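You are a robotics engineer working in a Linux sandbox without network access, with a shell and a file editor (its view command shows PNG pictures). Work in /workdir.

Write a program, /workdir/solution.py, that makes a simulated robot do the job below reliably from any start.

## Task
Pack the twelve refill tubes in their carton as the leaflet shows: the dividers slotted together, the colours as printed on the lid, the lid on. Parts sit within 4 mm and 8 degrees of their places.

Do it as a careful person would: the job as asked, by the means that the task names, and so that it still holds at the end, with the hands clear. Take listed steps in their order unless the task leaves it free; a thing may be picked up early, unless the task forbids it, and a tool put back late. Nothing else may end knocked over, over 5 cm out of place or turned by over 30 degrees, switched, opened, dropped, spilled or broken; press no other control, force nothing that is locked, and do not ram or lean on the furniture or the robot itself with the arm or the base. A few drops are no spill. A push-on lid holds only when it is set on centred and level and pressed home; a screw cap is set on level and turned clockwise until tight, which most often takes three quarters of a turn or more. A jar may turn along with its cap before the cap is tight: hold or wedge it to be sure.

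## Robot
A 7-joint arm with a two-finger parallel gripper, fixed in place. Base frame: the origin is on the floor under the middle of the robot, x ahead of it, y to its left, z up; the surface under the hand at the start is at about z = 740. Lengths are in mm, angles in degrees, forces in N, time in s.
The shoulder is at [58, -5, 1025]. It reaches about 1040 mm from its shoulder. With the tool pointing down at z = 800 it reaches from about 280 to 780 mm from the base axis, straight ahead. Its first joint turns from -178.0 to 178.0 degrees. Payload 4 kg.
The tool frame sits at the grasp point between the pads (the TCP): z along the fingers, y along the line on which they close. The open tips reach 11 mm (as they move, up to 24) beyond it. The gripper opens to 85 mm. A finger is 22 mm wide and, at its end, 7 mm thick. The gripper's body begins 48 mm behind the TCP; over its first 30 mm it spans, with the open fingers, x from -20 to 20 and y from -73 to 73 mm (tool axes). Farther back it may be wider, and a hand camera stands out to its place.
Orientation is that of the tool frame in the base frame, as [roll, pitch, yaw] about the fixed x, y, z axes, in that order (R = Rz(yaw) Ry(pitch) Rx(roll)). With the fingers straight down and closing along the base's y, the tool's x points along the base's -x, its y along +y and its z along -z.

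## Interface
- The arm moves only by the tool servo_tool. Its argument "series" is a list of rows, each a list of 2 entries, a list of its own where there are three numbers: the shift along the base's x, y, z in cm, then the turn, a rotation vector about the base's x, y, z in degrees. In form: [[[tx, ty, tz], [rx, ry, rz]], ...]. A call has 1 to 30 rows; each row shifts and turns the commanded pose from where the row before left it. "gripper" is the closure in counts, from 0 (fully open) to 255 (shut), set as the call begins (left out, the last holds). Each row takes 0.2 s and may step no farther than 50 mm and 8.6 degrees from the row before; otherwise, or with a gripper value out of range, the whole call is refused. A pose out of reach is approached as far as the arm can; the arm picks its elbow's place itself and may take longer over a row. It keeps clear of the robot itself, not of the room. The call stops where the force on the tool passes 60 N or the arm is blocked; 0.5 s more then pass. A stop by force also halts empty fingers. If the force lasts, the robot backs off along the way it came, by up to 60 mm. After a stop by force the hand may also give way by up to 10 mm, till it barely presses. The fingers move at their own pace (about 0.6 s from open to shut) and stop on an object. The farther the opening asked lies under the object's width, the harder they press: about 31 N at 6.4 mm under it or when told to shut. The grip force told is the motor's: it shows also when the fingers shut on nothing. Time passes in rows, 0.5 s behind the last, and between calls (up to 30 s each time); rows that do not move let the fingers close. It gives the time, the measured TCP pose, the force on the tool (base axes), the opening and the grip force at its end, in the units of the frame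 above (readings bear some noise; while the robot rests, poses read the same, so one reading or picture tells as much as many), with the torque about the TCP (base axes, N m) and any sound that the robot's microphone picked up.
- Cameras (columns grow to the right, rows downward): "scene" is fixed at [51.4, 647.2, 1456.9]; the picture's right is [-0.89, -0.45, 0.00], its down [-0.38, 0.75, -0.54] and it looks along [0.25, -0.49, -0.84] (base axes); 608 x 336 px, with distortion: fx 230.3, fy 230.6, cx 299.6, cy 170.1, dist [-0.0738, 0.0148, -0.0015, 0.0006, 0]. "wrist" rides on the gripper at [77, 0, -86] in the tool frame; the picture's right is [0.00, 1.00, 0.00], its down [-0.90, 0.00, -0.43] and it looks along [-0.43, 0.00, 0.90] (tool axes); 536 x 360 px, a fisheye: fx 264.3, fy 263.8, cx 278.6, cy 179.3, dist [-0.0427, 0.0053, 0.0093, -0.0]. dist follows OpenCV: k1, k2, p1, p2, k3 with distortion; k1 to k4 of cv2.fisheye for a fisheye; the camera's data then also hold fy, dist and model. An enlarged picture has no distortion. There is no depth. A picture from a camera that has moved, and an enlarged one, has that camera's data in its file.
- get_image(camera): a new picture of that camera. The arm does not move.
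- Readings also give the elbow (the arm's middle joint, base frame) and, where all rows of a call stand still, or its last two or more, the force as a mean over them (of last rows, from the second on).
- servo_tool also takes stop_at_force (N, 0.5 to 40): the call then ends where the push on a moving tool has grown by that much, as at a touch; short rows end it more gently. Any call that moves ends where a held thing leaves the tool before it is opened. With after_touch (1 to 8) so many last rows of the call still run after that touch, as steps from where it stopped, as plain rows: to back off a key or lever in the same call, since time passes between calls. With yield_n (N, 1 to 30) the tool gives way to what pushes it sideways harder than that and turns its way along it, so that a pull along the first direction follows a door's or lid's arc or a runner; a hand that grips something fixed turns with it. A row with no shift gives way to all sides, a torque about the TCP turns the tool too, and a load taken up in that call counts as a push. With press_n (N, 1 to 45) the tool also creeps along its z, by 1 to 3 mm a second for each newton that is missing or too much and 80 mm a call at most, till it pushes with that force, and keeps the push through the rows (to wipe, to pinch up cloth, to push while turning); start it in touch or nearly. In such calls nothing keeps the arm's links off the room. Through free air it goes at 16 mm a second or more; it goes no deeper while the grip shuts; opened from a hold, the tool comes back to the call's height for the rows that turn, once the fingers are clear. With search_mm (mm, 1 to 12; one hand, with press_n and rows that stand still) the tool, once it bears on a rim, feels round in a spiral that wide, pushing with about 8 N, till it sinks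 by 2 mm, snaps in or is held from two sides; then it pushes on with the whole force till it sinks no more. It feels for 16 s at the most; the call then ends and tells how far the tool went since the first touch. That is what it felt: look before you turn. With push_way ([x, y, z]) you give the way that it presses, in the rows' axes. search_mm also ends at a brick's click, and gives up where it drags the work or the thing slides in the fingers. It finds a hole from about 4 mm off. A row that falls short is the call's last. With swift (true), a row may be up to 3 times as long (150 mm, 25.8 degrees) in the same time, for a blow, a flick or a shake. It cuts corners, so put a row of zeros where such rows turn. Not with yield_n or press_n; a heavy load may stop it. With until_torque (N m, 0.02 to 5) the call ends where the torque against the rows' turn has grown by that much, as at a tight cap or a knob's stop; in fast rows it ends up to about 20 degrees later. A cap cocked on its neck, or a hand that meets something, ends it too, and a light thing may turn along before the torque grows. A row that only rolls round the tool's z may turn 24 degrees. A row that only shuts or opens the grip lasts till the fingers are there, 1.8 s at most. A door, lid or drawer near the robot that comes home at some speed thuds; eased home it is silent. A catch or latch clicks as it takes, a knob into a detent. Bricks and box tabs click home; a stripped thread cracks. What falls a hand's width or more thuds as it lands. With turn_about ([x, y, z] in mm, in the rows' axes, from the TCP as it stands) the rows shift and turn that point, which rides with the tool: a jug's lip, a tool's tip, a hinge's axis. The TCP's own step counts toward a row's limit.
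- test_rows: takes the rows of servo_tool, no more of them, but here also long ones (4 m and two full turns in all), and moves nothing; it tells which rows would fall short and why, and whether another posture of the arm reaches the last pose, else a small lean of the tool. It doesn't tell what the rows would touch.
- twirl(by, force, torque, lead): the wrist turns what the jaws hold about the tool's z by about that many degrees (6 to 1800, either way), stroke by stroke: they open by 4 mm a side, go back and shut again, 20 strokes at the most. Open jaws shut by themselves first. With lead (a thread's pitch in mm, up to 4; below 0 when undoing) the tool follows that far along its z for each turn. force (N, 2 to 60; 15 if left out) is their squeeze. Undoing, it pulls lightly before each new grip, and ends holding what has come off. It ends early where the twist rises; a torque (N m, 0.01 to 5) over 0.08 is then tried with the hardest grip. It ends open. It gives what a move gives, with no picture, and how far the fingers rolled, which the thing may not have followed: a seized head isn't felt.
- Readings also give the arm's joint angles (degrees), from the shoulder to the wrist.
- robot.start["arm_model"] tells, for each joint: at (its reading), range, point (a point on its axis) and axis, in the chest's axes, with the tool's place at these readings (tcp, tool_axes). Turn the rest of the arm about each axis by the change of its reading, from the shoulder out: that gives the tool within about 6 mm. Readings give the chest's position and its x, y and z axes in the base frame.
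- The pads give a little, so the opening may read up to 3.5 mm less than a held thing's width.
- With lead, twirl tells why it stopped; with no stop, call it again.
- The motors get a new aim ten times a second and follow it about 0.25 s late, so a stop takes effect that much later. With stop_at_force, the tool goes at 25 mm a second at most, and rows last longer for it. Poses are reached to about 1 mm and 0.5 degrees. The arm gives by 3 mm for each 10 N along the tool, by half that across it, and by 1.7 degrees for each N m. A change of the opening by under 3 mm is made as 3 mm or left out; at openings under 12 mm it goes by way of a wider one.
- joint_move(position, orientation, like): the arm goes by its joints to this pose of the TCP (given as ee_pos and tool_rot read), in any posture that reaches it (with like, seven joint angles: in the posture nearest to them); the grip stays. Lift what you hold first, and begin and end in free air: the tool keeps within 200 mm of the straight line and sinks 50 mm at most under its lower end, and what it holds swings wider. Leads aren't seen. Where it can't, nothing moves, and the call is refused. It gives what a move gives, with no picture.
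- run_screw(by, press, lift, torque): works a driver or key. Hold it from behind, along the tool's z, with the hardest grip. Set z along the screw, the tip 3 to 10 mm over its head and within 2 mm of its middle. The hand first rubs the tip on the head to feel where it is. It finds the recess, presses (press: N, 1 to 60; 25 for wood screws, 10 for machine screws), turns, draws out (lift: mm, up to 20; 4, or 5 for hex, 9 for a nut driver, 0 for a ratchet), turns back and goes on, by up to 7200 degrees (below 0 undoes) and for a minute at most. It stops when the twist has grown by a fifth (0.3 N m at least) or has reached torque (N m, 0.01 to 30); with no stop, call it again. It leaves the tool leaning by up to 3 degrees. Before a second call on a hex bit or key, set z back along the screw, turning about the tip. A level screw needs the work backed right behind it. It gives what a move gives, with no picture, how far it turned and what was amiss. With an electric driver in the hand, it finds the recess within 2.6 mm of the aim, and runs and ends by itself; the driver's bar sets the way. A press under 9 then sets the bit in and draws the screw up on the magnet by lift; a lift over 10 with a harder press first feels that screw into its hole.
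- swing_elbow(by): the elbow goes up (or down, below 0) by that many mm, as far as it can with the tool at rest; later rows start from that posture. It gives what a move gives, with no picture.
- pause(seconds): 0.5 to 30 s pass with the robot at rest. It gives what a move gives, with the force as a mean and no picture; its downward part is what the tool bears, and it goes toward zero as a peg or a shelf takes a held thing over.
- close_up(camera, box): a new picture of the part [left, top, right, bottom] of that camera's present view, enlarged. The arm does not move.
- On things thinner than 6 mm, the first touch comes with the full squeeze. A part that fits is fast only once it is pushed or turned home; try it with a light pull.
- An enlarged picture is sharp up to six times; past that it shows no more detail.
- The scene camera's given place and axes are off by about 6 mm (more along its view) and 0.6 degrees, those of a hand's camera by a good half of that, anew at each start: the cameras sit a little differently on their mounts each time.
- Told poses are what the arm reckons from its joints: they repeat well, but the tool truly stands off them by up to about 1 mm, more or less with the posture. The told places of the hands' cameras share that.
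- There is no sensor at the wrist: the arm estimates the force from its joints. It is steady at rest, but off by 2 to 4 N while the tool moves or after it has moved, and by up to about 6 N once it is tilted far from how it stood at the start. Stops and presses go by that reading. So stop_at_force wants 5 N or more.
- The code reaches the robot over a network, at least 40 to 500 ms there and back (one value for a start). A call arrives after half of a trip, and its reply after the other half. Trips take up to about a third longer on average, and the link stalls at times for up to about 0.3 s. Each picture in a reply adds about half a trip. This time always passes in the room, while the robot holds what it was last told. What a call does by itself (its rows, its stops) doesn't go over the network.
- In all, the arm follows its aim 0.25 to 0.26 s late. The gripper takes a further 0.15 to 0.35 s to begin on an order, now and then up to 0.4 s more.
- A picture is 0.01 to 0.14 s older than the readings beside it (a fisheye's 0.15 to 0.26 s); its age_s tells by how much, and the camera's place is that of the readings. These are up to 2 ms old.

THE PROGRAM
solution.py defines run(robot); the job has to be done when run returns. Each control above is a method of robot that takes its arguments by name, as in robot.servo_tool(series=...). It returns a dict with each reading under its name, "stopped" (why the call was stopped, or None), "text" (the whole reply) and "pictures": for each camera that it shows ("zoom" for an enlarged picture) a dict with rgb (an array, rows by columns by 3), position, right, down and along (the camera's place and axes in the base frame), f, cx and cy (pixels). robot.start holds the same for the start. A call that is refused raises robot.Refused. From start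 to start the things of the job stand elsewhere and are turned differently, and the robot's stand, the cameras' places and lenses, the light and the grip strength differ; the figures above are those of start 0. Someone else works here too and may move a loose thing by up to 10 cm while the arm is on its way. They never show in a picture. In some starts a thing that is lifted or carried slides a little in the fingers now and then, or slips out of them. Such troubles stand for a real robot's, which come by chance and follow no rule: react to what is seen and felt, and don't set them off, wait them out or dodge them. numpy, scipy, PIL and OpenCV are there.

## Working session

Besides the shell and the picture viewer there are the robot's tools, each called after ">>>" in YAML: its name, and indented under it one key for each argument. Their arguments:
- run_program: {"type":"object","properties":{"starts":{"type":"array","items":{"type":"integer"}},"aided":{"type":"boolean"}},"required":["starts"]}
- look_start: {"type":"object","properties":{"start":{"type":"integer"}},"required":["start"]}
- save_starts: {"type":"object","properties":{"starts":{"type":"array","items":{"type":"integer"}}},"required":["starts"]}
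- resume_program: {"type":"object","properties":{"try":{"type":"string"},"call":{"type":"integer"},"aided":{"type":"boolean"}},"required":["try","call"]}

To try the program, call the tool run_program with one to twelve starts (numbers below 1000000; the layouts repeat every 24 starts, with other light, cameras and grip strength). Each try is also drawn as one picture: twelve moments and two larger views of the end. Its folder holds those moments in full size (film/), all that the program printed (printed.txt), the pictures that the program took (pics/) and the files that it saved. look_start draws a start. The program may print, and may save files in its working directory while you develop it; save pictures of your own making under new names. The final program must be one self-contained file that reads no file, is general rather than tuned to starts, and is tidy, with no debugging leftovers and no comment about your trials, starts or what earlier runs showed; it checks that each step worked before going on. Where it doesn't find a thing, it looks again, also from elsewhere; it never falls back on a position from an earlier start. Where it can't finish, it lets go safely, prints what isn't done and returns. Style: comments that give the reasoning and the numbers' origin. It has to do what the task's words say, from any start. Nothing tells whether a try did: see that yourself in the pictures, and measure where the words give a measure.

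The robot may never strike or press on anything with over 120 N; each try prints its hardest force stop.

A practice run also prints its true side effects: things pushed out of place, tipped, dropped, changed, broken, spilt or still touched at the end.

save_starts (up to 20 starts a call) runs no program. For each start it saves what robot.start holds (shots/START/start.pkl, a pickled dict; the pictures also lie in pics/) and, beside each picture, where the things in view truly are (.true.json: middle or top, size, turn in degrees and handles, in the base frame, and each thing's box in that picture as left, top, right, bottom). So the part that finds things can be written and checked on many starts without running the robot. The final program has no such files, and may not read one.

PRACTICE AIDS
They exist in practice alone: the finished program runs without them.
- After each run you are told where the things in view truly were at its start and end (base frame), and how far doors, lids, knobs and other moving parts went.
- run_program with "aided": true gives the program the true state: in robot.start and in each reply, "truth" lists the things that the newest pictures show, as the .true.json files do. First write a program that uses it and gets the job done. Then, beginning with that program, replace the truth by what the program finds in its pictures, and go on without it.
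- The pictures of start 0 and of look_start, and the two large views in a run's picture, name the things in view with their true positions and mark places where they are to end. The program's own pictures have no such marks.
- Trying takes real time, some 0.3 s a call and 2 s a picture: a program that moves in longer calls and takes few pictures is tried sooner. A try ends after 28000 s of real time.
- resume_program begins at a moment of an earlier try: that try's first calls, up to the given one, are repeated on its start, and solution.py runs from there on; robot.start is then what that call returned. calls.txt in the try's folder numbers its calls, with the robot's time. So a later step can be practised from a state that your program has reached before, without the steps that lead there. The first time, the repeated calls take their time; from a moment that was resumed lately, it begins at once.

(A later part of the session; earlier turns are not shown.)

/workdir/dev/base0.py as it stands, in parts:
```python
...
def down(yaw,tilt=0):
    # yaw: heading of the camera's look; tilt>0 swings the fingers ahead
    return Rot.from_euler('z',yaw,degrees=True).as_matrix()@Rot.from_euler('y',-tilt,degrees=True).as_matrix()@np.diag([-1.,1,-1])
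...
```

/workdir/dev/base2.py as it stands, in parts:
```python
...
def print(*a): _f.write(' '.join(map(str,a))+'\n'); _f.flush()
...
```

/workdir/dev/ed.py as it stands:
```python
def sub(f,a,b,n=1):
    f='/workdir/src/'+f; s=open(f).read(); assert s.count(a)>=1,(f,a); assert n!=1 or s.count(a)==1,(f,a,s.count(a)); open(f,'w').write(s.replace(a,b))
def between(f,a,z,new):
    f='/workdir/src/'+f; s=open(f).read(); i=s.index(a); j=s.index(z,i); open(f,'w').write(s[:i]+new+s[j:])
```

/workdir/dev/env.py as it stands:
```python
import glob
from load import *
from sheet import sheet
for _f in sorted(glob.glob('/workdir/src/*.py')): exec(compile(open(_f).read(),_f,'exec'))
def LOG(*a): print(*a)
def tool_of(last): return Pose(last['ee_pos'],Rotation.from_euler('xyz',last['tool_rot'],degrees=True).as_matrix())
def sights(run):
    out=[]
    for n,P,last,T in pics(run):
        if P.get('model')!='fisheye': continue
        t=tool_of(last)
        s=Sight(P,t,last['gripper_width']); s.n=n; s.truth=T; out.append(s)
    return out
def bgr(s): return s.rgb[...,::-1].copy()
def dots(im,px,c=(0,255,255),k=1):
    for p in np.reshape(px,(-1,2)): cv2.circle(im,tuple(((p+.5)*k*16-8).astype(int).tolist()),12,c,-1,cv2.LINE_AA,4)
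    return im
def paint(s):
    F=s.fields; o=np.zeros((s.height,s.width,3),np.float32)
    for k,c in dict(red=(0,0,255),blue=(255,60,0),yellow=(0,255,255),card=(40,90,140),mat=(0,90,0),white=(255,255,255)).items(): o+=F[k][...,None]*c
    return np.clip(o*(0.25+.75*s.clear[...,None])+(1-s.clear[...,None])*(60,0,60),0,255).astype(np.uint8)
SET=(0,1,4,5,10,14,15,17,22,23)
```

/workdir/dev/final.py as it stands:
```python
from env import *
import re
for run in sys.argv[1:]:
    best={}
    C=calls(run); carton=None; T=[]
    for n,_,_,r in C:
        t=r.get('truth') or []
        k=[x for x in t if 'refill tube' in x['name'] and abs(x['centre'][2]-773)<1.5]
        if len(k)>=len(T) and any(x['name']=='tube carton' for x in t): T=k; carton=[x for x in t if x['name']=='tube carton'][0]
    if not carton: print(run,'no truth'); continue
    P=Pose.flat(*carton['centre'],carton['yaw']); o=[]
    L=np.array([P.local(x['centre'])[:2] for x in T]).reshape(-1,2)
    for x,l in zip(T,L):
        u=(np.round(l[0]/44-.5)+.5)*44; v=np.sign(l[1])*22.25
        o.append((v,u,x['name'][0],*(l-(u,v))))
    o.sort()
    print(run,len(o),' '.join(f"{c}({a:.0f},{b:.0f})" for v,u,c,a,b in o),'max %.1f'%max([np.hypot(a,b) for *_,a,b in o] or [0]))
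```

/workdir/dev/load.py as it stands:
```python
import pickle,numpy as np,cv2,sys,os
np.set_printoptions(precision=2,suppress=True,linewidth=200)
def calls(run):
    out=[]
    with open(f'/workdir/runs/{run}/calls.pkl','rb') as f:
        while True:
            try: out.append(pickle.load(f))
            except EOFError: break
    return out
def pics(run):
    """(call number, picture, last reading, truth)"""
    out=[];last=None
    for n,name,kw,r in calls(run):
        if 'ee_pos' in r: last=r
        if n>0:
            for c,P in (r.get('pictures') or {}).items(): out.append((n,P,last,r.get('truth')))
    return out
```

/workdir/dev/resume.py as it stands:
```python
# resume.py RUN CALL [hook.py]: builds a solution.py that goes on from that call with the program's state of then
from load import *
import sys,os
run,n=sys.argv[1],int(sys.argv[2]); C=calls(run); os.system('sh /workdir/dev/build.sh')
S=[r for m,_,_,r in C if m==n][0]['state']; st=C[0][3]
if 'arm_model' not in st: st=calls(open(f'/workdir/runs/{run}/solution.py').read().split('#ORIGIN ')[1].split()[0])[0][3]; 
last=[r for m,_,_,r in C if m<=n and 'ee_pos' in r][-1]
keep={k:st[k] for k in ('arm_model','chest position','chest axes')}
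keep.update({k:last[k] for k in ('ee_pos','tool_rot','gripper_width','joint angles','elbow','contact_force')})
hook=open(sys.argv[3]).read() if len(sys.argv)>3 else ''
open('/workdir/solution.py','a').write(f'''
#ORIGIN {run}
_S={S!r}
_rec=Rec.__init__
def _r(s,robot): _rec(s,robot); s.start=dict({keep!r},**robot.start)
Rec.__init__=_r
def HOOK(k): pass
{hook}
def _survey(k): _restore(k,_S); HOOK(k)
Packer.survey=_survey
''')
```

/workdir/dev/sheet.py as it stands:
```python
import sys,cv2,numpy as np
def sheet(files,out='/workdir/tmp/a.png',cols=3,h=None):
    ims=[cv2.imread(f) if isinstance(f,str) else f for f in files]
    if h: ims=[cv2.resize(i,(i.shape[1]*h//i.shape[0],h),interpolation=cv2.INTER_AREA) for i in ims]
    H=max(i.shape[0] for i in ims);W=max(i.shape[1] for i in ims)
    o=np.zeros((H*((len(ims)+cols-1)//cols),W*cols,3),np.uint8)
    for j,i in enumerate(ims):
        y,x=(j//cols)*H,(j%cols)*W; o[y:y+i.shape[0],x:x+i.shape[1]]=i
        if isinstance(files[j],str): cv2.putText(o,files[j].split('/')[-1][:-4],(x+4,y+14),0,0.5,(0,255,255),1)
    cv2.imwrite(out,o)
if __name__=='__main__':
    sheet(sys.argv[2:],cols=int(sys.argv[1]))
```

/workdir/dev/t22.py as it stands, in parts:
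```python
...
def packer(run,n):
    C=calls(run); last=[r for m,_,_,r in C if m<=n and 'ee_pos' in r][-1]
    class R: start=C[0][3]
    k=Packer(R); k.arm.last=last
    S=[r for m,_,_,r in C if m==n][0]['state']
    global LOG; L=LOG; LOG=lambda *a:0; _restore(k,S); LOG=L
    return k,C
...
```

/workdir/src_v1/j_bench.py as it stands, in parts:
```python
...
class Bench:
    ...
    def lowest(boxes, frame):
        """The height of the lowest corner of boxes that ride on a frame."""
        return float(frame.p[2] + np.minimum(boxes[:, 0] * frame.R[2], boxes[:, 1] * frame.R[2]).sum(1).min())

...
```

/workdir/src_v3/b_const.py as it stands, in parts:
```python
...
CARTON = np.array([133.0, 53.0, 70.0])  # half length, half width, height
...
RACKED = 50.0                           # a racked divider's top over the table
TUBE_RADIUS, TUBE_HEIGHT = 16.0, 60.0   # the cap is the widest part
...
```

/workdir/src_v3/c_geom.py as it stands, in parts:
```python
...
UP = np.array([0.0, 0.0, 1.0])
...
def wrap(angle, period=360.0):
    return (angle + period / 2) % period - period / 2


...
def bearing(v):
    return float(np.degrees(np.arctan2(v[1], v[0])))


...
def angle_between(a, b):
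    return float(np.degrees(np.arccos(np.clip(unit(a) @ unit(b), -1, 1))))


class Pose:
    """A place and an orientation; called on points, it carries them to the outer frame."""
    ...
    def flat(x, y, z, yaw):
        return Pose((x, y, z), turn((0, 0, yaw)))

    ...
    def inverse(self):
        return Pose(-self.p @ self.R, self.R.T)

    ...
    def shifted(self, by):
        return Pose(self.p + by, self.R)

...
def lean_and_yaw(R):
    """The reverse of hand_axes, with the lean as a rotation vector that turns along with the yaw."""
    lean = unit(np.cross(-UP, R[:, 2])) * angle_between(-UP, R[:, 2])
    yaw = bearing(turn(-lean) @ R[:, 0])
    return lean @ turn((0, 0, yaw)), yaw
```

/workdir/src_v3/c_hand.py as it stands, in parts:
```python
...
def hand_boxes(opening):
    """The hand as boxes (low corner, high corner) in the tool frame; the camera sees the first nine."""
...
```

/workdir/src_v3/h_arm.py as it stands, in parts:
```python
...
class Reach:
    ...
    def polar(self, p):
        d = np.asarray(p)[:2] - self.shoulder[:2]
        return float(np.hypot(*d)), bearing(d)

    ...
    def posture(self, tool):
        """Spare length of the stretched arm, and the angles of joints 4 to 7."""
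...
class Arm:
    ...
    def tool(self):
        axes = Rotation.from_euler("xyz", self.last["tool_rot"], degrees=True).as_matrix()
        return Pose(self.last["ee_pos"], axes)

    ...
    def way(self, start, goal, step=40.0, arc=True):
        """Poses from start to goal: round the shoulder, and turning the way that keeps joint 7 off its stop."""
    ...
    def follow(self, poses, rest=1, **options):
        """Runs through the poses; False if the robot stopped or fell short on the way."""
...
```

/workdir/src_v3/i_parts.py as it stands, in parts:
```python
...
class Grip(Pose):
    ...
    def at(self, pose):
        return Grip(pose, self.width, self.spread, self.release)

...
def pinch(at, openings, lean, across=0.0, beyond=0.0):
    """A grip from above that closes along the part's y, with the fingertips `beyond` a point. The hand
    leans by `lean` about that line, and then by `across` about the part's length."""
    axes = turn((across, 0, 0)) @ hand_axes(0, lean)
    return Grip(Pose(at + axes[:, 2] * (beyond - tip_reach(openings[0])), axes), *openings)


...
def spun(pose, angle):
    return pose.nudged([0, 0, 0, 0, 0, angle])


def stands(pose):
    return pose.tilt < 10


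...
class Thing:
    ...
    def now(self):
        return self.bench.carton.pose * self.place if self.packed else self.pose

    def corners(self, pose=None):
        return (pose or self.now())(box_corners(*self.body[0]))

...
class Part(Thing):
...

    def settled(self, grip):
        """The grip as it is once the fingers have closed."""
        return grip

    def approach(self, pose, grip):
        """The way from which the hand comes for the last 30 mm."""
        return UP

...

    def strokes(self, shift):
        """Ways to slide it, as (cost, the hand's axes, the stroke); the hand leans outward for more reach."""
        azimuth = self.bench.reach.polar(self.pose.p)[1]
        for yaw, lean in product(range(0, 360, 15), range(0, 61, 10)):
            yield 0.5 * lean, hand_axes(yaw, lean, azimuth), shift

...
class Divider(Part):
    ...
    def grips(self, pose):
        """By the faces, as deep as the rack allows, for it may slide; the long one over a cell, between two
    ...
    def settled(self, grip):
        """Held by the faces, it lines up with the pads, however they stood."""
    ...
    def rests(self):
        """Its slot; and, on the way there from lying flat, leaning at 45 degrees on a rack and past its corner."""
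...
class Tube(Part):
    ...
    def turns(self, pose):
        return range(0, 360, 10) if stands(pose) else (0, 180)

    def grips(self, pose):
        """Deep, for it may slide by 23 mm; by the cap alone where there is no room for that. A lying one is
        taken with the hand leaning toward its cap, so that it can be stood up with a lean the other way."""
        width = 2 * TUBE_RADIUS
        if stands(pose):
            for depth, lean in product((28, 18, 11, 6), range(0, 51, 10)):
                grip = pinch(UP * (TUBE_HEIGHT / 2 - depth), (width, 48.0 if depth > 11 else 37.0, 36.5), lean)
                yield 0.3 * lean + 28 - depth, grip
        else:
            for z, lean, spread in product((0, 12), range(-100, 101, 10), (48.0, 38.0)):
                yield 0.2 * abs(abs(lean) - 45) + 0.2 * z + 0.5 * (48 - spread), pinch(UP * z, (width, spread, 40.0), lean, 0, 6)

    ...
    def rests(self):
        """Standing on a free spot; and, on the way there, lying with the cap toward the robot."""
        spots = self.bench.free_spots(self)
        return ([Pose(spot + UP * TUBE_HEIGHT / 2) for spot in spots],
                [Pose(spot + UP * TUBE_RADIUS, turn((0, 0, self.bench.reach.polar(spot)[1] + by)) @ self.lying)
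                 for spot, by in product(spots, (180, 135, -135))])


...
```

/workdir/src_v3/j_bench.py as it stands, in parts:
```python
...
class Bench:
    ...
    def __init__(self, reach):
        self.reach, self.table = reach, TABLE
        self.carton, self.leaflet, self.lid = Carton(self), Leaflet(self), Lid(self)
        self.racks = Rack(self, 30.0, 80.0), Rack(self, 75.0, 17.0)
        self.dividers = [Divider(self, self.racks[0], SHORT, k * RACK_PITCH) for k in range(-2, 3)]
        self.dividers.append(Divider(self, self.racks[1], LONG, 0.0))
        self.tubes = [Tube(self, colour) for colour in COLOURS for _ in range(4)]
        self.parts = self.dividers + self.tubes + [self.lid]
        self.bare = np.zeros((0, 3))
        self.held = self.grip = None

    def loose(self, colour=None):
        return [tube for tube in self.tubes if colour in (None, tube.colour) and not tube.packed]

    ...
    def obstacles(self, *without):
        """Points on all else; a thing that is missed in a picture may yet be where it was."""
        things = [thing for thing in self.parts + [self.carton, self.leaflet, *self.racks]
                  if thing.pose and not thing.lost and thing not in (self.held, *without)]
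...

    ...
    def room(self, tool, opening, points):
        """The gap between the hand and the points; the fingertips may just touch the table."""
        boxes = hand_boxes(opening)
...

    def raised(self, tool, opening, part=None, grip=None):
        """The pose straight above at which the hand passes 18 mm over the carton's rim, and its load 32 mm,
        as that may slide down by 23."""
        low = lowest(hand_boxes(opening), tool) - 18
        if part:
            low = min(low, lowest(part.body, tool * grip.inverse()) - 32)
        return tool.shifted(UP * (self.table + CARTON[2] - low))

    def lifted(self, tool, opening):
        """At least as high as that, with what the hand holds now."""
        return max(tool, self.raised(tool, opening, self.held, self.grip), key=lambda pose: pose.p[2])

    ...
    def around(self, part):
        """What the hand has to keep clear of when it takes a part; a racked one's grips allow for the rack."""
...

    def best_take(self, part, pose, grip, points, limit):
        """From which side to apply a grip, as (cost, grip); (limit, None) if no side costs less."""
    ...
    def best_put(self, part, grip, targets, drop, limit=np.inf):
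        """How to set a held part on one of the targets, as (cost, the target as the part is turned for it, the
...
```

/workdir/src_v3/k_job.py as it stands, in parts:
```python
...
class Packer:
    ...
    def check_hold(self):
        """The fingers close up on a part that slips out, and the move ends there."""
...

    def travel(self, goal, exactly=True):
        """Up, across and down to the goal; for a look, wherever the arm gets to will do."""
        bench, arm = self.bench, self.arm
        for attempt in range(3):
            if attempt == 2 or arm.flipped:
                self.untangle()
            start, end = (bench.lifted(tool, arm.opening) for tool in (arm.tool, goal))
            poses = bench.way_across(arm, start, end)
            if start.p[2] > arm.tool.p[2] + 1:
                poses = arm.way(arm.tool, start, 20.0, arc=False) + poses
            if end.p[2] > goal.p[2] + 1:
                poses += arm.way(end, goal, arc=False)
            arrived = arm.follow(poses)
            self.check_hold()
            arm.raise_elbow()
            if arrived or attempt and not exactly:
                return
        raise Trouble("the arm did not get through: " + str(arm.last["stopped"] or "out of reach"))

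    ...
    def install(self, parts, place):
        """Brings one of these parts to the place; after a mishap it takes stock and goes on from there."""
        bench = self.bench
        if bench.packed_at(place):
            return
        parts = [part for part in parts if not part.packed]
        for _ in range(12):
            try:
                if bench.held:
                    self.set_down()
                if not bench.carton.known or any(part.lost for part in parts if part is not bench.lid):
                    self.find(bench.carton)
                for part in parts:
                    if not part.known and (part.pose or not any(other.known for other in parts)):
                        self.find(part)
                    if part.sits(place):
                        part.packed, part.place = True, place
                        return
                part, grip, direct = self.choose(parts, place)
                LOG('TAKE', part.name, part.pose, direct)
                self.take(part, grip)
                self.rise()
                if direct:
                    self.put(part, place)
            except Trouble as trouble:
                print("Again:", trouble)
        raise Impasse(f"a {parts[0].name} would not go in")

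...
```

```bash
cd /workdir/dev; cat > e1.py <<'EOF'
from ed import *
between('j_bench.py','    def raised(self','    def lifted(self','''    def skyline(self, *without):
        """The height of the carton's rim, or of a part that has fallen on it."""
        tops = [part.corners()[:, 2].max() for part in self.parts
                if part.pose and not (part.packed or part.lost) and part not in (self.held, *without)]
        return max([self.table + CARTON[2] + self.headroom, *tops])

    def raised(self, tool, opening, part=None, grip=None):
        """The pose straight above at which the hand passes 18 mm over the skyline, and its load 32 mm,
        as that may slide down by 23."""
        low = lowest(hand_boxes(opening), tool) - 18
        if part:
            low = min(low, lowest(part.body, tool * grip.inverse()) - 32)
        return tool.shifted(UP * max(self.skyline(part) - low, 0))

''')
sub('j_bench.py','''        """At least as high as that, with what the hand holds now."""
        return max(tool, self.raised(tool, opening, self.held, self.grip), key=lambda pose: pose.p[2])''','''        """The same, with what the hand holds now."""
        return self.raised(tool, opening, self.held, self.grip)''')
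sub('j_bench.py','''        self.held = self.grip = None

    def loose''','''        self.held = self.grip = None
        self.headroom = 0.0

    def loose''')
sub('i_parts.py','''        return range(0, 360, 10) if stands(pose) else (0, 180)''','''        return range(0, 360, 10) if stands(pose) or pose.tilt > 170 else (0, 180)''')
sub('i_parts.py','''product((0, 12), range(-100, 101, 10), (48.0, 38.0)):
                yield 0.2 * abs(abs(lean) - 45) + 0.2 * z + 0.5 * (48 - spread), pinch(UP * z, (width, spread, 40.0), lean, 0, 6)''','''product((0, 12, -12), range(-180, 180, 10), (48.0, 38.0)):
                grip = pinch(UP * z, (width, spread, 40.0), lean, 0, 6)
                yield 0.2 * abs(abs(lean) - 45) + 0.2 * abs(z) + 0.5 * (48 - spread), grip''')
sub('i_parts.py','''taken with the hand leaning toward its cap, so that it can be stood up with a lean the other way."""''','''taken with the hand leaning toward its cap, so that it can be stood up with a lean the other way; one
        that is upside down is taken from its foot, to be laid down."""''')
sub('k_job.py','''            arrived = arm.follow(poses)
            self.check_hold()
''','''            arrived = arm.follow(poses)
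            self.check_hold()
            if not arrived and np.linalg.norm(arm.last["contact_force"]) > 20 or "force" in str(arm.last["stopped"]):
                bench.headroom = TUBE_HEIGHT    # nothing that can fall on the carton stands higher
''')
sub('k_job.py','''                        part.packed, part.place = True, place
''','''                        part.packed, part.place, bench.headroom = True, place, 0.0
''')
EOF
python3 e1.py; grep -n 'raised(' ../src/*.py | cut -c1-170; grep -n 'hunt blue' ../runs/034_start8/log.txt | head -3; sed -n '417,450p' ../runs/034_start8/log.txt | grep '  #\|hunt\|search' | cut -c1-100
```

```text
../src/j_bench.py:59:    def raised(self, tool, opening, part=None, grip=None):
../src/j_bench.py:69:        return self.raised(tool, opening, self.held, self.grip)
../src/j_bench.py:85:        return self.raised(near, grip.spread).shifted(UP * part.look_from), near, tool
../src/j_bench.py:98:                options.append((self.strain(*way, self.raised(way[2], grip.width, part, turned)), turned, way))
../src/j_bench.py:116:                    options.append((self.strain(turned * grip, self.raised(turned * grip, grip.width, part, grip)), turned))
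../src/j_bench.py:156:            cost += self.strain(tool, tool.shifted(stroke), self.raised(tool, 0))
../src/k_job.py:236:        self.travel(bench.raised(touch, 0))
../src/k_job.py:293:                self.travel(bench.viewpoint(sights) if sights else bench.raised(target * grip, grip.width, part, grip))
../src/k_job.py:348:        self.travel(bench.raised(target * grip, grip.width, part, grip))
433:hunt blue tube P[[407.8 516.4 839.9]|[-5.7 -4.8 57.5]] 7.2 0.54
441:hunt blue tube P[[403.3 514.6 842.5]|[-50.8 167.   -1.7]] 174.4 0.58
735:hunt blue tube P[[404.9 492.3 817. ]|[ 97.5  72.6 -81.4]] 105.4 0.91
  #228 servo 17  t448 423.8 403.1 1060.5 | -179 -35 48 F 0 0 -1 w 0.00 g22 q 16 14 -38 101 19 33 -16
  #229 get_image wrist
search carton P[[408.8 494.2 740.9]|[  0.   0. 135.]] 0.64
  #230 servo 3  t451 407.3 458.3 1060.7 | -179 -35 52 F 1 -2 0 w 0.00 g22 q 24 18 -37 96 23 35 -19 
  #231 get_image wrist
  #232 servo 6  t454 285.7 528.4 1060.3 | 179 -34 66 F 2 0 0 w 0.00 g22 q 35 19 -42 96 28 36 -23 
  #233 get_image wrist
hunt blue tube P[[407.8 516.4 839.9]|[-5.7 -4.8 57.5]] 7.2 0.54
  #234 servo 19  t459 391.8 491.4 926.3 | -179 0 -23 F 0 0 3 w 0.00 g22 q 47 45 -18 63 13 73 -88 
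  #235 get_image wrist
  #236 servo 16  t463 379.1 474.1 926.8 | -180 -19 56 F 0 0 0 w 0.00 g22 q 32 34 -37 93 33 41 -27 
  #237 get_image wrist
  #238 servo 16  t467 392.0 491.7 924.9 | 180 0 136 F 1 0 0 w 0.00 g22 q 33 54 -55 61 42 82 55 
  #239 swing 0 by=300 t470 392.1 491.3 924.9 | 180 0 135 F 2 0 1 w 0.00 g22 q 56 44 2 63 -1 72 81 ou
  #240 get_image wrist
hunt blue tube P[[403.3 514.6 842.5]|[-50.8 167.   -1.7]] 174.4 0.58
```

```bash
cd /workdir/dev; cat > e2.py <<'EOF'
from ed import *
between('j_bench.py','    def skyline(self','    def raised(self','''    def skyline(self, *without):
        """The height of the carton's rim, or of a part that has fallen on it."""
        high = [part for part in self.parts if part.pose and part.pose.p[2] > self.table + RACKED + 3
                and not (part.packed or part.lost) and part not in (self.held, *without)]
        return max([self.table + CARTON[2] + self.headroom] + [part.pose(part.shape)[:, 2].max() for part in high])

''')
EOF
python3 e2.py; python3 resume.py 034_start8 240; cat build.sh
```

```text
built
cd /workdir && cat src/*.py dev/rec.py > solution.py && python3 -m py_compile solution.py && echo built
```

>>> resume_program:
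  try: "034_start8"
  call: 240
  aided: true

```text
start 8: the program ran to its end; ended at 1168 s after 300 calls; force stops 0; side effects: none; picture: runs/035_start8/film.png
truly, at the start (base frame, mm): tube carton middle [407.0, 491.0, 775.0], turned -45.0 degrees; short divider middle [81.0, 635.0, 770.0], turned 19.0 degrees; short divider middle [91.0, 605.0, 770.0], turned 19.0 degrees; short divider middle [102.0, 575.0, 770.0], turned 19.0 degrees; short divider middle [113.0, 545.0, 770.0], turned 19.0 degrees; short divider middle [123.0, 515.0, 770.0], turned 19.0 degrees; long divider middle [184.0, 671.0, 770.0], turned -48.0 degrees; red refill tube middle [505.0, 546.0, 770.0], turned 155.0 degrees; blue refill tube middle [504.0, 147.0, 770.0], turned 178.0 degrees; yellow refill tube middle [308.0, 419.0, 770.0], turned -172.0 degrees; yellow refill tube middle [602.0, 74.0, 770.0], turned -77.0 degrees; red refill tube middle [260.0, 377.0, 770.0], turned 58.0 degrees; blue refill tube middle [679.0, 284.0, 770.0], turned 156.0 degrees; blue refill tube middle [438.0, 301.0, 770.0], turned -49.0 degrees; red refill tube middle [586.0, 283.0, 770.0], turned 18.0 degrees; yellow refill tube middle [532.0, 234.0, 770.0], turned 8.0 degrees
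truly, at the end (base frame, mm): tube carton lid middle [406.0, 494.0, 812.0], turned 135.0 degrees; leaflet middle [597.0, 668.0, 873.0], turned -44.0 degrees; short divider holder middle [102.0, 574.0, 752.0], turned 19.0 degrees
Again: the yellow tube was not between the fingers
Again: the blue tube could not be taken where it lay
Packed.
```

```bash
cd /workdir; grep -v '^  ' runs/035_start8/log.txt | cut -c1-170 | awk 'NR<=70'; cd dev; python3 final.py 035_start8
```

```text
mount [-5.    0.48  0.08 -0.31 -0.08  0.13] P[[407.5 493.  740.9]|[  0.   0. 135.]]
search carton P[[409.5 493.8 740.9]|[  0.   0. 135.]] 0.62
hunt blue tube P[[406.4 511.  819.9]|[ -2.5  18.8 135. ]] 14.8 0.52
hunt blue tube P[[405.4 513.6 847.2]|[128.3 114.3  -2.8]] 171.6 0.60
plan blue tube P[[406.  515.3 841.1]|[-136.2 -117.1   -0.7]] inf None None
plan blue tube P[[190.6 407.  756.9]|[ 82.2  59.9 -82.2]] inf None None
plan blue tube P[[190.6 407.  756.9]|[ 112.1   27.1 -112.1]] 9.2 [  0. -50.   0.] [-13.38  -0.    11.22]
plan blue tube P[[190.6 407.  756.9]|[ 48.8  80.1 -48.8]] 9.2 [  0. -50.   0.] [-13.38  -0.    11.22]
plan blue tube P[[330.6 307.  756.9]|[ 98.4  44.5 -98.4]] inf None None
plan blue tube P[[330.6 307.  756.9]|[ 125.4    4.  -125.4]] 9.6 [  0. -50.   0.] [-13.38  -0.    11.22]
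plan blue tube P[[330.6 307.  756.9]|[ 66.6  71.  -66.6]] 9.6 [  0. -50.   0.] [-13.38  -0.    11.22]
plan blue tube P[[430.6 167.  756.9]|[ 113.9   24.5 -113.9]] inf None None
plan blue tube P[[430.6 167.  756.9]|[-116.    21.2  116. ]] 10.4 [  0. -60.   0.] [-15.12  -0.     8.73]
plan blue tube P[[430.6 167.  756.9]|[ 84.3  58.2 -84.3]] 10.4 [  0. -60.   0.] [-15.12  -0.     8.73]
plan blue tube P[[230.6 487.  756.9]|[ 83.2  59.1 -83.2]] inf None None
plan blue tube P[[230.6 487.  756.9]|[ 113.    25.8 -113. ]] 7.6 [  0. -50.   0.] [-13.38  -0.    11.22]
plan blue tube P[[230.6 487.  756.9]|[ 50.   79.6 -50. ]] 7.8 [  0. -60.   0.] [-15.12  -0.     8.73]
plan blue tube P[[406.  515.3 841.1]|[-136.2 -117.1   -0.7]] inf None None
plan blue tube P[[438.4 300.8 770.9]|[0. 0. 0.]] 15.1 [0. 0. 0.] [ 0.    0.   25.46]
TAKE blue tube P[[438.4 300.8 770.9]|[0. 0. 0.]] True
HELD 23 blue tube P[[346.1 586.5 932.5]|[-0.2  0.  84.9]]
left blue tube 29.0 29.7
placed [ 1.27 -0.04  0.  ]
plan blue tube P[[406.  515.3 841.1]|[-136.2 -117.1   -0.7]] inf None None
plan blue tube P[[370.6 307.  756.9]|[ 101.1   41.5 -101.1]] inf None None
plan blue tube P[[370.6 307.  756.9]|[-127.1    0.4  127.1]] 10.0 [  0. -50.   0.] [-13.38  -0.    11.22]
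plan blue tube P[[370.6 307.  756.9]|[ 69.5  69.1 -69.5]] 10.0 [  0. -50.   0.] [-13.38  -0.    11.22]
plan blue tube P[[190.6 407.  756.9]|[ 82.2  59.9 -82.2]] inf None None
plan blue tube P[[190.6 407.  756.9]|[ 112.1   27.1 -112.1]] 10.2 [  0. -50.   0.] [-13.38  -0.    11.22]
plan blue tube P[[190.6 407.  756.9]|[ 48.8  80.1 -48.8]] 10.2 [  0. -50.   0.] [-13.38  -0.    11.22]
plan blue tube P[[410.6 247.  756.9]|[ 107.2   34.  -107.2]] inf None None
plan blue tube P[[410.6 247.  756.9]|[-122.1   10.5  122.1]] 10.2 [  0. -50.   0.] [-13.38  -0.    11.22]
plan blue tube P[[410.6 247.  756.9]|[ 76.5  64.4 -76.5]] 10.2 [  0. -50.   0.] [-13.38  -0.    11.22]
plan blue tube P[[430.6 167.  756.9]|[ 113.9   24.5 -113.9]] inf None None
plan blue tube P[[430.6 167.  756.9]|[-116.    21.2  116. ]] 11.5 [  0. -60.   0.] [-15.12  -0.     8.73]
plan blue tube P[[430.6 167.  756.9]|[ 84.3  58.2 -84.3]] 11.5 [  0. -60.   0.] [-15.12  -0.     8.73]
plan blue tube P[[406.  515.3 841.1]|[-136.2 -117.1   -0.7]] inf None None
plan blue tube P[[593.1 166.7 770.9]|[0. 0. 0.]] 15.3 [0. 0. 0.] [ 0.    0.   25.46]
TAKE blue tube P[[593.1 166.7 770.9]|[0. 0. 0.]] True
HELD 41 blue tube P[[467.8 399.6 932.5]|[  0.    0.3 -54.9]]
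left blue tube 30.0 30.4
placed [-0.38 -0.49  0.  ]
plan red tube P[[505.6 545.7 770.9]|[0. 0. 0.]] 12.6 [  0. -10.   0.] [-2.04 -3.53 25.11]
TAKE red tube P[[505.6 545.7 770.9]|[0. 0. 0.]] True
HELD 59 red tube P[[439.9 429.7 932.8]|[  -0.2   -0.1 -155.2]]
left red tube 13.0 14.7
placed [ 0.56 -0.48  0.  ]
plan yellow tube P[[532.9 233.3 770.9]|[0. 0. 0.]] 11.5 [0. 0. 0.] [ 0.    0.   25.46]
TAKE yellow tube P[[532.9 233.3 770.9]|[0. 0. 0.]] True
PRINT Again: the yellow tube was not between the fingers
plan yellow tube P[[308.2 419.8 770.9]|[0. 0. 0.]] 11.5 [0. 0. 0.] [ 0.    0.   25.46]
TAKE yellow tube P[[308.2 419.8 770.9]|[0. 0. 0.]] True
HELD 92 yellow tube P[[407.9 461.4 932.4]|[-0.2 -0.1 -4.8]]
left yellow tube 23.0 21.9
placed [-0.87  1.87  0.  ]
plan yellow tube P[[433.6 221.3 770.9]|[0. 0. 0.]] 13.0 [0. 0. 0.] [ 0.    0.   25.46]
TAKE yellow tube P[[433.6 221.3 770.9]|[0. 0. 0.]] True
HELD 110 yellow tube P[[376.4 493.7 933. ]|[-0.  -0.  15.1]]
left yellow tube 25.0 23.2
placed [-0.86  2.11  0.  ]
plan blue tube P[[406.  515.3 841.1]|[-136.2 -117.1   -0.7]] inf None None
plan blue tube P[[310.6 367.  756.9]|[ 93.7  49.5 -93.7]] inf None None
plan blue tube P[[310.6 367.  756.9]|[ 121.7   11.4 -121.7]] 9.5 [  0. -50.   0.] [-13.38  -0.    11.22]
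plan blue tube P[[310.6 367.  756.9]|[ 61.3  74.  -61.3]] 9.5 [  0. -50.   0.] [-13.38  -0.    11.22]
plan blue tube P[[250.6 427.  756.9]|[ 86.6  56.2 -86.6]] inf None None
plan blue tube P[[250.6 427.  756.9]|[ 115.8   21.4 -115.8]] 9.1 [  0. -50.   0.] [-13.38  -0.    11.22]
plan blue tube P[[250.6 427.  756.9]|[ 53.6  77.9 -53.6]] 9.1 [  0. -50.   0.] [-13.38  -0.    11.22]
plan blue tube P[[370.6 307.  756.9]|[ 101.1   41.5 -101.1]] inf None None
plan blue tube P[[370.6 307.  756.9]|[-127.1    0.4  127.1]] 9.7 [  0. -50.   0.] [-13.38  -0.    11.22]
plan blue tube P[[370.6 307.  756.9]|[ 69.5  69.1 -69.5]] 9.7 [  0. -50.   0.] [-13.38  -0.    11.22]
035_start8 9 r(0,0) b(1,1) y(1,-1) y(1,0) r(0,-0) b(-2,0) y(1,0) b(0,0) r(0,0) max 1.8
```

```bash
cd /workdir/dev; cat env.py | head -30; cat > t40.py <<'EOF'
from t22 import *
k,C=packer('035_start8',16); b=k.bench
part=[t for t in b.tubes if t.pose.p[2]>830][0]; print(part.pose.p, part.pose.tilt, part.known)
ready,half=part.rests(); pts=b.around(part)
for cost,grip in part.grips(part.pose):
    tk,turned=b.best_take(part,part.pose,grip,pts,np.inf)
    if turned and grip.spread==48:
        pt,target,h=b.best_put(part,turned,half,9.0)
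        print(np.round(grip.p,0), np.round(angle_between(grip.R[:,2],-UP)), round(tk,1), np.round(lean_and_yaw(turned.R)[0]), pt, np.round(turned.R[:,1],2))
EOF
python3 t40.py | head -50
```

```text
import glob
from load import *
from sheet import sheet
for _f in sorted(glob.glob('/workdir/src/*.py')): exec(compile(open(_f).read(),_f,'exec'))
def LOG(*a): print(*a)
def tool_of(last): return Pose(last['ee_pos'],Rotation.from_euler('xyz',last['tool_rot'],degrees=True).as_matrix())
def sights(run):
    out=[]
    for n,P,last,T in pics(run):
        if P.get('model')!='fisheye': continue
        t=tool_of(last)
        s=Sight(P,t,last['gripper_width']); s.n=n; s.truth=T; out.append(s)
    return out
def bgr(s): return s.rgb[...,::-1].copy()
def dots(im,px,c=(0,255,255),k=1):
    for p in np.reshape(px,(-1,2)): cv2.circle(im,tuple(((p+.5)*k*16-8).astype(int).tolist()),12,c,-1,cv2.LINE_AA,4)
    return im
def paint(s):
    F=s.fields; o=np.zeros((s.height,s.width,3),np.float32)
    for k,c in dict(red=(0,0,255),blue=(255,60,0),yellow=(0,255,255),card=(40,90,140),mat=(0,90,0),white=(255,255,255)).items(): o+=F[k][...,None]*c
    return np.clip(o*(0.25+.75*s.clear[...,None])+(1-s.clear[...,None])*(60,0,60),0,255).astype(np.uint8)
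SET=(0,1,4,5,10,14,15,17,22,23)
[406.04 515.33 841.12] 179.39885725329452 True
[  0.   0. -17.] 180.0 0.0 [ 0. -0.  0.] inf [-0.5   0.87  0.  ]
[  3.   0. -17.] 170.0 0.0 [  0. 170.   0.] inf [-0.5   0.87  0.  ]
[  6.   0. -16.] 160.0 0.0 [ -0. 160.   0.] inf [-0.5   0.87  0.  ]
[  9.   0. -15.] 150.0 0.6 [ -0. 150.   0.] inf [-0.87  0.5   0.  ]
[ 11.   0. -13.] 140.0 1.7 [ -0. 140.   0.] inf [-0.98 -0.17  0.  ]
[ 13.   0. -11.] 130.0 2.1 [ -0. 130.   0.] inf [-0.87 -0.5   0.  ]
[15.  0. -9.] 120.0 2.2 [ -0. 120.   0.] inf [0.94 0.34 0.  ]
[16.  0. -6.] 110.0 2.9 [ -0. 110.   0.] inf [0.87 0.5  0.  ]
[-17.  -0.  -3.] 100.0 10.9 [   0. -100.    0.] inf [ 0.94 -0.34 -0.  ]
[-16.  -0.  -6.] 110.0 4.1 [   0. -110.    0.] inf [ 0.94 -0.34 -0.  ]
[-15.  -0.  -9.] 120.0 1.6 [  -0. -120.    0.] inf [ 0.87  0.5  -0.  ]
[-13.  -0. -11.] 130.0 0.3 [   0. -130.    0.] inf [ 0.87  0.5  -0.  ]
[-11.  -0. -13.] 140.0 0.2 [  -0. -140.    0.] inf [ 0.87  0.5  -0.  ]
[ -9.  -0. -15.] 150.0 0.1 [   0. -150.    0.] inf [-0.98 -0.17 -0.  ]
[ -6.  -0. -16.] 160.0 0.1 [   0. -160.    0.] inf [-1.  0. -0.]
[ -3.  -0. -17.] 170.0 0.0 [  -0. -170.    0.] inf [-0.5   0.87 -0.  ]
[ 0.  0. -5.] 180.0 0.0 [ 0. -0.  0.] inf [-0.5   0.87  0.  ]
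[ 3.  0. -5.] 170.0 0.0 [  0. 170.   0.] inf [-0.5   0.87  0.  ]
[ 6.  0. -4.] 160.0 0.0 [ -0. 160.   0.] inf [-0.5   0.87  0.  ]
[ 9.  0. -3.] 150.0 0.6 [ -0. 150.   0.] inf [-0.87  0.5   0.  ]
[11.  0. -1.] 140.0 1.8 [ -0. 140.   0.] inf [-0.98 -0.17  0.  ]
[13.  0.  1.] 130.0 2.1 [ -0. 130.   0.] inf [-0.87 -0.5   0.  ]
[15.  0.  3.] 120.0 2.2 [ -0. 120.   0.] inf [0.94 0.34 0.  ]
[16.  0.  6.] 110.0 9.4 [ -0. 110.   0.] inf [-0.94 -0.34  0.  ]
[-16.  -0.   6.] 110.0 4.2 [   0. -110.    0.] inf [ 0.94 -0.34 -0.  ]
[-15.  -0.   3.] 120.0 3.4 [   0. -120.    0.] inf [ 0.94 -0.34 -0.  ]
[-13.  -0.   1.] 130.0 0.3 [   0. -130.    0.] inf [ 0.87  0.5  -0.  ]
[-11.  -0.  -1.] 140.0 0.2 [  -0. -140.    0.] inf [ 0.87  0.5  -0.  ]
[-9. -0. -3.] 150.0 0.1 [   0. -150.    0.] inf [-0.98 -0.17 -0.  ]
[-6. -0. -4.] 160.0 0.1 [   0. -160.    0.] inf [-1.  0. -0.]
[-3. -0. -5.] 170.0 0.0 [  -0. -170.    0.] inf [-0.5   0.87 -0.  ]
[  0.   0. -29.] 180.0 0.0 [ 0. -0.  0.] inf [-0.5   0.87  0.  ]
[  3.   0. -29.] 170.0 0.0 [  0. 170.   0.] inf [-0.5   0.87  0.  ]
[  6.   0. -28.] 160.0 0.0 [ -0. 160.   0.] inf [-0.5   0.87  0.  ]
[  9.   0. -27.] 150.0 0.5 [ -0. 150.   0.] inf [-0.87  0.5   0.  ]
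[ 11.   0. -25.] 140.0 1.7 [ -0. 140.   0.] inf [-1.  0.  0.]
[ 13.   0. -23.] 130.0 2.0 [ -0. 130.   0.] inf [-0.87 -0.5   0.  ]
[ 15.   0. -21.] 120.0 2.2 [ -0. 120.   0.] inf [0.94 0.34 0.  ]
[ 16.   0. -18.] 110.0 2.9 [ -0. 110.   0.] inf [0.87 0.5  0.  ]
[ 17.   0. -15.] 100.0 3.2 [ -0. 100.   0.] inf [0.87 0.5  0.  ]
[-17.  -0. -15.] 100.0 4.6 [   0. -100.    0.] inf [ 0.94 -0.34 -0.  ]
[-16.  -0. -18.] 110.0 4.0 [   0. -110.    0.] inf [ 0.94 -0.34 -0.  ]
[-15.  -0. -21.] 120.0 0.5 [  -0. -120.    0.] inf [ 0.87  0.5  -0.  ]
[-13.  -0. -23.] 130.0 0.3 [   0. -130.    0.] inf [ 0.87  0.5  -0.  ]
[-11.  -0. -25.] 140.0 0.2 [  -0. -140.    0.] inf [ 0.87  0.5  -0.  ]
[ -9.  -0. -27.] 150.0 0.1 [   0. -150.    0.] inf [-0.98 -0.17 -0.  ]
[ -6.  -0. -28.] 160.0 0.1 [   0. -160.    0.] inf [-1.  0. -0.]
[ -3.  -0. -29.] 170.0 0.0 [  -0. -170.    0.] inf [-0.5   0.87 -0.  ]
```

```bash
cd /workdir/dev; cat > t40.py <<'EOF'
from t22 import *
k,C=packer('035_start8',16); b=k.bench
part=[t for t in b.tubes if t.pose.p[2]>830][0]
ready,half=part.rests(); pts=b.obstacles(part)
for lean in (110,120,130,140,-110,-120,-130,-140):
    grip=pinch(UP*0,(32,48,40),lean,0,6)
    for t in half[:3]:
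        for a in (0,180):
            T=spun(t,a)*grip
            if T.R[2,2]<0: print(lean,a,round(k.reach.polar(t.p)[0]),np.round(k.reach.posture(T)),np.round(k.reach.posture(b.raised(T,32,part,grip))),round(b.room(T,40,pts),1), round(b.room(T.shifted(UP*9),40,pts),1))
print(k.reach.hand,k.reach.upper,k.reach.fore)
EOF
python3 t40.py | head -50
```

```text
110 0 427 [ 194.   86.   -0.   63. -180.] [ 178.   82.   -0.   76. -180.] 9.5 18.5
110 0 427 [221.  93.  14.  57. 153.] [203.  89.  12.  70. 150.] 9.5 18.5
110 0 427 [ 221.   93.  -14.   57. -153.] [ 203.   89.  -12.   70. -150.] 9.5 18.5
120 0 427 [ 144.   74.   -0.   78. -180.] [ 133.   71.   -0.   90. -180.] 8.1 17.1
120 0 427 [180.  83.  17.  69. 157.] [168.  80.  16.  81. 153.] 8.1 17.1
120 0 427 [ 180.   83.  -17.   69. -157.] [ 168.   80.  -16.   81. -153.] 8.1 17.1
130 0 427 [  97.   60.   -0.   93. -180.] [  92.   59.   -0.  104. -180.] 7.1 16.1
130 0 427 [140.  73.  19.  82. 158.] [134.  71.  19.  92. 155.] -1.4 6.3
130 0 427 [ 140.   73.  -19.   82. -158.] [ 134.   71.  -19.   92. -155.] 7.1 16.1
140 0 427 [  55.   45.   -0.  109. -180.] [  56.   45.   -0.  118. -180.] 6.3 14.7
140 0 427 [103.  62.  22.  95. 159.] [104.  62.  22. 103. 155.] -14.2 -8.5
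140 0 427 [ 103.   62.  -22.   95. -159.] [ 104.   62.  -22.  103. -155.] 6.3 15.3
-110 180 427 [194.  86.  -0.  63.   0.] [178.  82.  -0.  76.   0.] 9.5 18.5
-110 180 427 [221.  93.  14.  57. -27.] [203.  89.  12.  70. -30.] 9.5 18.5
-110 180 427 [221.  93. -14.  57.  27.] [203.  89. -12.  70.  30.] 9.5 18.5
-120 180 427 [144.  74.  -0.  78.   0.] [133.  71.  -0.  90.   0.] 8.1 17.1
-120 180 427 [180.  83.  17.  69. -23.] [168.  80.  16.  81. -27.] 8.1 11.5
-120 180 427 [180.  83. -17.  69.  23.] [168.  80. -16.  81.  27.] 8.1 17.1
-130 180 427 [97. 60. -0. 93.  0.] [ 92.  59.  -0. 104.   0.] 2.3 11.0
-130 180 427 [140.  73.  19.  82. -22.] [134.  71.  19.  92. -25.] -1.3 -4.1
-130 180 427 [140.  73. -19.  82.  22.] [134.  71. -19.  92.  25.] -1.3 7.0
-140 180 427 [ 55.  45.  -0. 109.   0.] [ 56.  45.  -0. 118.   0.] -8.8 -8.8
-140 180 427 [103.  62.  22.  95. -21.] [104.  62.  22. 103. -25.] -18.3 -12.0
-140 180 427 [103.  62. -22.  95.  21.] [104.  62. -22. 103.  25.] -16.3 -11.9
309.50014539576574 420.7995500000001 314.35215000000005
```

```bash
cd /workdir/dev; cat > e3.py <<'EOF'
from ed import *
sub('i_parts.py','''    def strokes(self, shift):
        """A standing one''','''    def settled(self, grip):
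        """Held from its foot, it is taken to be turned so that the fingers will close level when it lies."""
        square = wrap(90 - bearing(grip.R[:, 1]), 180) if grip.R[2, 2] > 0 else 0
        return grip.at(Pose.flat(0, 0, 0, square) * grip)

    def strokes(self, shift):
        """A standing one''')
EOF
python3 e3.py; python3 resume.py 034_start8 240
```

```text
built
```

>>> resume_program:
  try: "034_start8"
  call: 240
  aided: true

```text
start 8: the program ran to its end; ended at 1267 s after 360 calls; force stops 0; side effects: none; picture: runs/036_start8/film.png
truly, at the start (base frame, mm): tube carton middle [407.0, 491.0, 775.0], turned -45.0 degrees; short divider middle [81.0, 635.0, 770.0], turned 19.0 degrees; short divider middle [91.0, 605.0, 770.0], turned 19.0 degrees; short divider middle [102.0, 575.0, 770.0], turned 19.0 degrees; short divider middle [113.0, 545.0, 770.0], turned 19.0 degrees; short divider middle [123.0, 515.0, 770.0], turned 19.0 degrees; long divider middle [184.0, 671.0, 770.0], turned -48.0 degrees; red refill tube middle [505.0, 546.0, 770.0], turned 155.0 degrees; blue refill tube middle [504.0, 147.0, 770.0], turned 178.0 degrees; yellow refill tube middle [308.0, 419.0, 770.0], turned -172.0 degrees; yellow refill tube middle [602.0, 74.0, 770.0], turned -77.0 degrees; red refill tube middle [260.0, 377.0, 770.0], turned 58.0 degrees; blue refill tube middle [679.0, 284.0, 770.0], turned 156.0 degrees; blue refill tube middle [438.0, 301.0, 770.0], turned -49.0 degrees; red refill tube middle [586.0, 283.0, 770.0], turned 18.0 degrees; yellow refill tube middle [532.0, 234.0, 770.0], turned 8.0 degrees
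truly, at the end (base frame, mm): tube carton lid middle [406.0, 494.0, 812.0], turned 135.0 degrees; leaflet middle [597.0, 668.0, 873.0], turned -44.0 degrees; short divider holder middle [102.0, 574.0, 752.0], turned 19.0 degrees
Again: the blue tube slipped out of the fingers
Again: the blue tube was not between the fingers
Again: the blue tube was not between the fingers
Again: the blue tube was not between the fingers
Again: the blue tube was not between the fingers
Again: the blue tube slipped out of the fingers
Packed.
```

```bash
cd /workdir; grep -v '^  \|^plan' runs/036_start8/log.txt | cut -c1-150 | awk 'NR<=62'; cd dev; python3 final.py 036_start8
```

```text
mount [-5.    0.48  0.08 -0.31 -0.08  0.13] P[[407.5 493.  740.9]|[  0.   0. 135.]]
search carton P[[407.  491.3 740.9]|[  0.   0. 135.]] 0.62
hunt blue tube P[[406.  516.6 848.3]|[-98.  146.1  -5.5]] 174.6 0.51
hunt blue tube P[[402.5 515.5 840.7]|[-171.1  -50.8   -7.6]] 174.9 0.58
TAKE blue tube P[[406.1 515.2 841.7]|[-161.8  -77.9   -1.2]] False
SET DOWN blue tube P[[430.6 167.  756.9]|[ 84.3  58.2 -84.3]] 0.00
left 1.0
search carton P[[407.3 493.6 740.9]|[  0.   0. 135.]] 0.59
hunt blue tube P[[428.  156.5 756.5]|[-63.4  86.   41.7]] 103.3 0.93
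hunt blue tube P[[429.7 157.8 760.4]|[-64.5  75.9  39.8]] 96.8 0.94
TAKE blue tube P[[428.5 158.3 756.9]|[-57.4  84.4  50.4]] False
SET DOWN blue tube P[[230.6 487.  770.9]|[  0.   0. -40.]] 0.00
PRINT Again: the blue tube slipped out of the fingers
search carton P[[407.5 493.6 740.9]|[  0.   0. 135.]] 0.61
hunt blue tube P[[253.5 465.5 764.4]|[  4.9  92.4 -52. ]] 88.3 0.93
hunt blue tube P[[254.5 465.  762.7]|[  9.9  88.3 -49.8]] 85.2 0.90
TAKE blue tube P[[254.6 465.8 756.1]|[106.5 -36.1 105.1]] False
PRINT Again: the blue tube was not between the fingers
search carton P[[407.3 493.7 740.9]|[  0.   0. 135.]] 0.66
hunt blue tube P[[253.7 465.9 761.1]|[ 38.9  86.8 -22.1]] 94.3 0.91
hunt blue tube P[[254.4 464.8 760.8]|[47.4 75.  -4.8]] 88.7 0.90
TAKE blue tube P[[254.7 465.7 756.1]|[106.2 -36.1 105.3]] False
PRINT Again: the blue tube was not between the fingers
search carton P[[407.1 491.3 740.9]|[  0.   0. 135.]] 0.64
hunt blue tube P[[254.5 466.6 758.8]|[ 32.8  92.9 -28.9]] 97.0 0.92
hunt blue tube P[[254.  464.7 762.6]|[48.8 69.8 -2.7]] 85.1 0.90
TAKE blue tube P[[254.4 465.7 756.1]|[106.  -36.  105.4]] False
PRINT Again: the blue tube was not between the fingers
search carton P[[407.1 493.5 740.9]|[  0.   0. 135.]] 0.68
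hunt blue tube P[[254.  466.2 761.5]|[ 37.9  89.  -22.9]] 95.8 0.91
hunt blue tube P[[253.9 464.4 762.4]|[ 12.5  88.6 -48.4]] 86.1 0.91
TAKE blue tube P[[254.6 465.8 756.2]|[105.8 -35.9 105.6]] False
PRINT Again: the blue tube was not between the fingers
search carton P[[407.2 493.7 740.9]|[  0.   0. 135.]] 0.67
hunt blue tube P[[253.8 466.4 763. ]|[ 31.6  90.7 -24.6]] 95.0 0.92
hunt blue tube P[[253.5 464.3 763.1]|[ 14.4  85.7 -47. ]] 83.8 0.91
TAKE blue tube P[[255.2 465.1 757. ]|[ 96.  -33.  112.3]] False
SET DOWN blue tube P[[430.6 167.  770.9]|[  0.   0. -30.]] 0.00
left 4.2
TAKE blue tube P[[436.  162.2 770.9]|[0. 0. 0.]] True
HELD 169 blue tube P[[345.7 587.5 872.8]|[  0.2  -0.3 104.9]]
left blue tube 31.0 30.7
placed [-0.29 -0.11  0.  ]
TAKE blue tube P[[440.  298.  770.9]|[0. 0. 0.]] True
PRINT Again: the blue tube slipped out of the fingers
search carton P[[407.4 491.8 740.9]|[  0.   0. 135.]] 0.61
hunt blue tube P[[439.3 254.2 760.3]|[ 52.4  81.4 -90.4]] 83.9 0.92
hunt blue tube P[[440.7 255.4 760.9]|[ 84.1  60.2 -50. ]] 98.7 0.92
TAKE blue tube P[[439.2 254.3 756.1]|[ 68.  -69.1  69. ]] False
SET DOWN blue tube P[[370.6 307.  770.9]|[  0.   0. -30.]] 0.00
left 1.5
TAKE blue tube P[[370.6 307.7 770.9]|[0. 0. 0.]] True
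HELD 223 blue tube P[[470.  399.6 872.6]|[  0.   -0.1 -75. ]]
left blue tube 30.0 30.4
placed [ 0.49 -2.38  0.  ]
TAKE red tube P[[505.6 545.7 770.9]|[0. 0. 0.]] True
HELD 239 red tube P[[439.5 429.9 873.1]|[  -0.2   -0.5 -145.4]]
left red tube 11.0 10.4
placed [0.63 0.28 0.  ]
TAKE yellow tube P[[531.1 231.8 770.9]|[0. 0. 0.]] True
HELD 255 yellow tube P[[407.3 461.4 871.6]|[ 0.1  0.2 25. ]]
left yellow tube 23.0 21.9
036_start8 11 r(0,-1) b(-1,0) y(-1,-0) y(-0,0) r(-0,-1) b(-0,0) r(0,-0) y(-1,0) y(-0,-0) b(0,0) r(-0,-0) max 1.2
```

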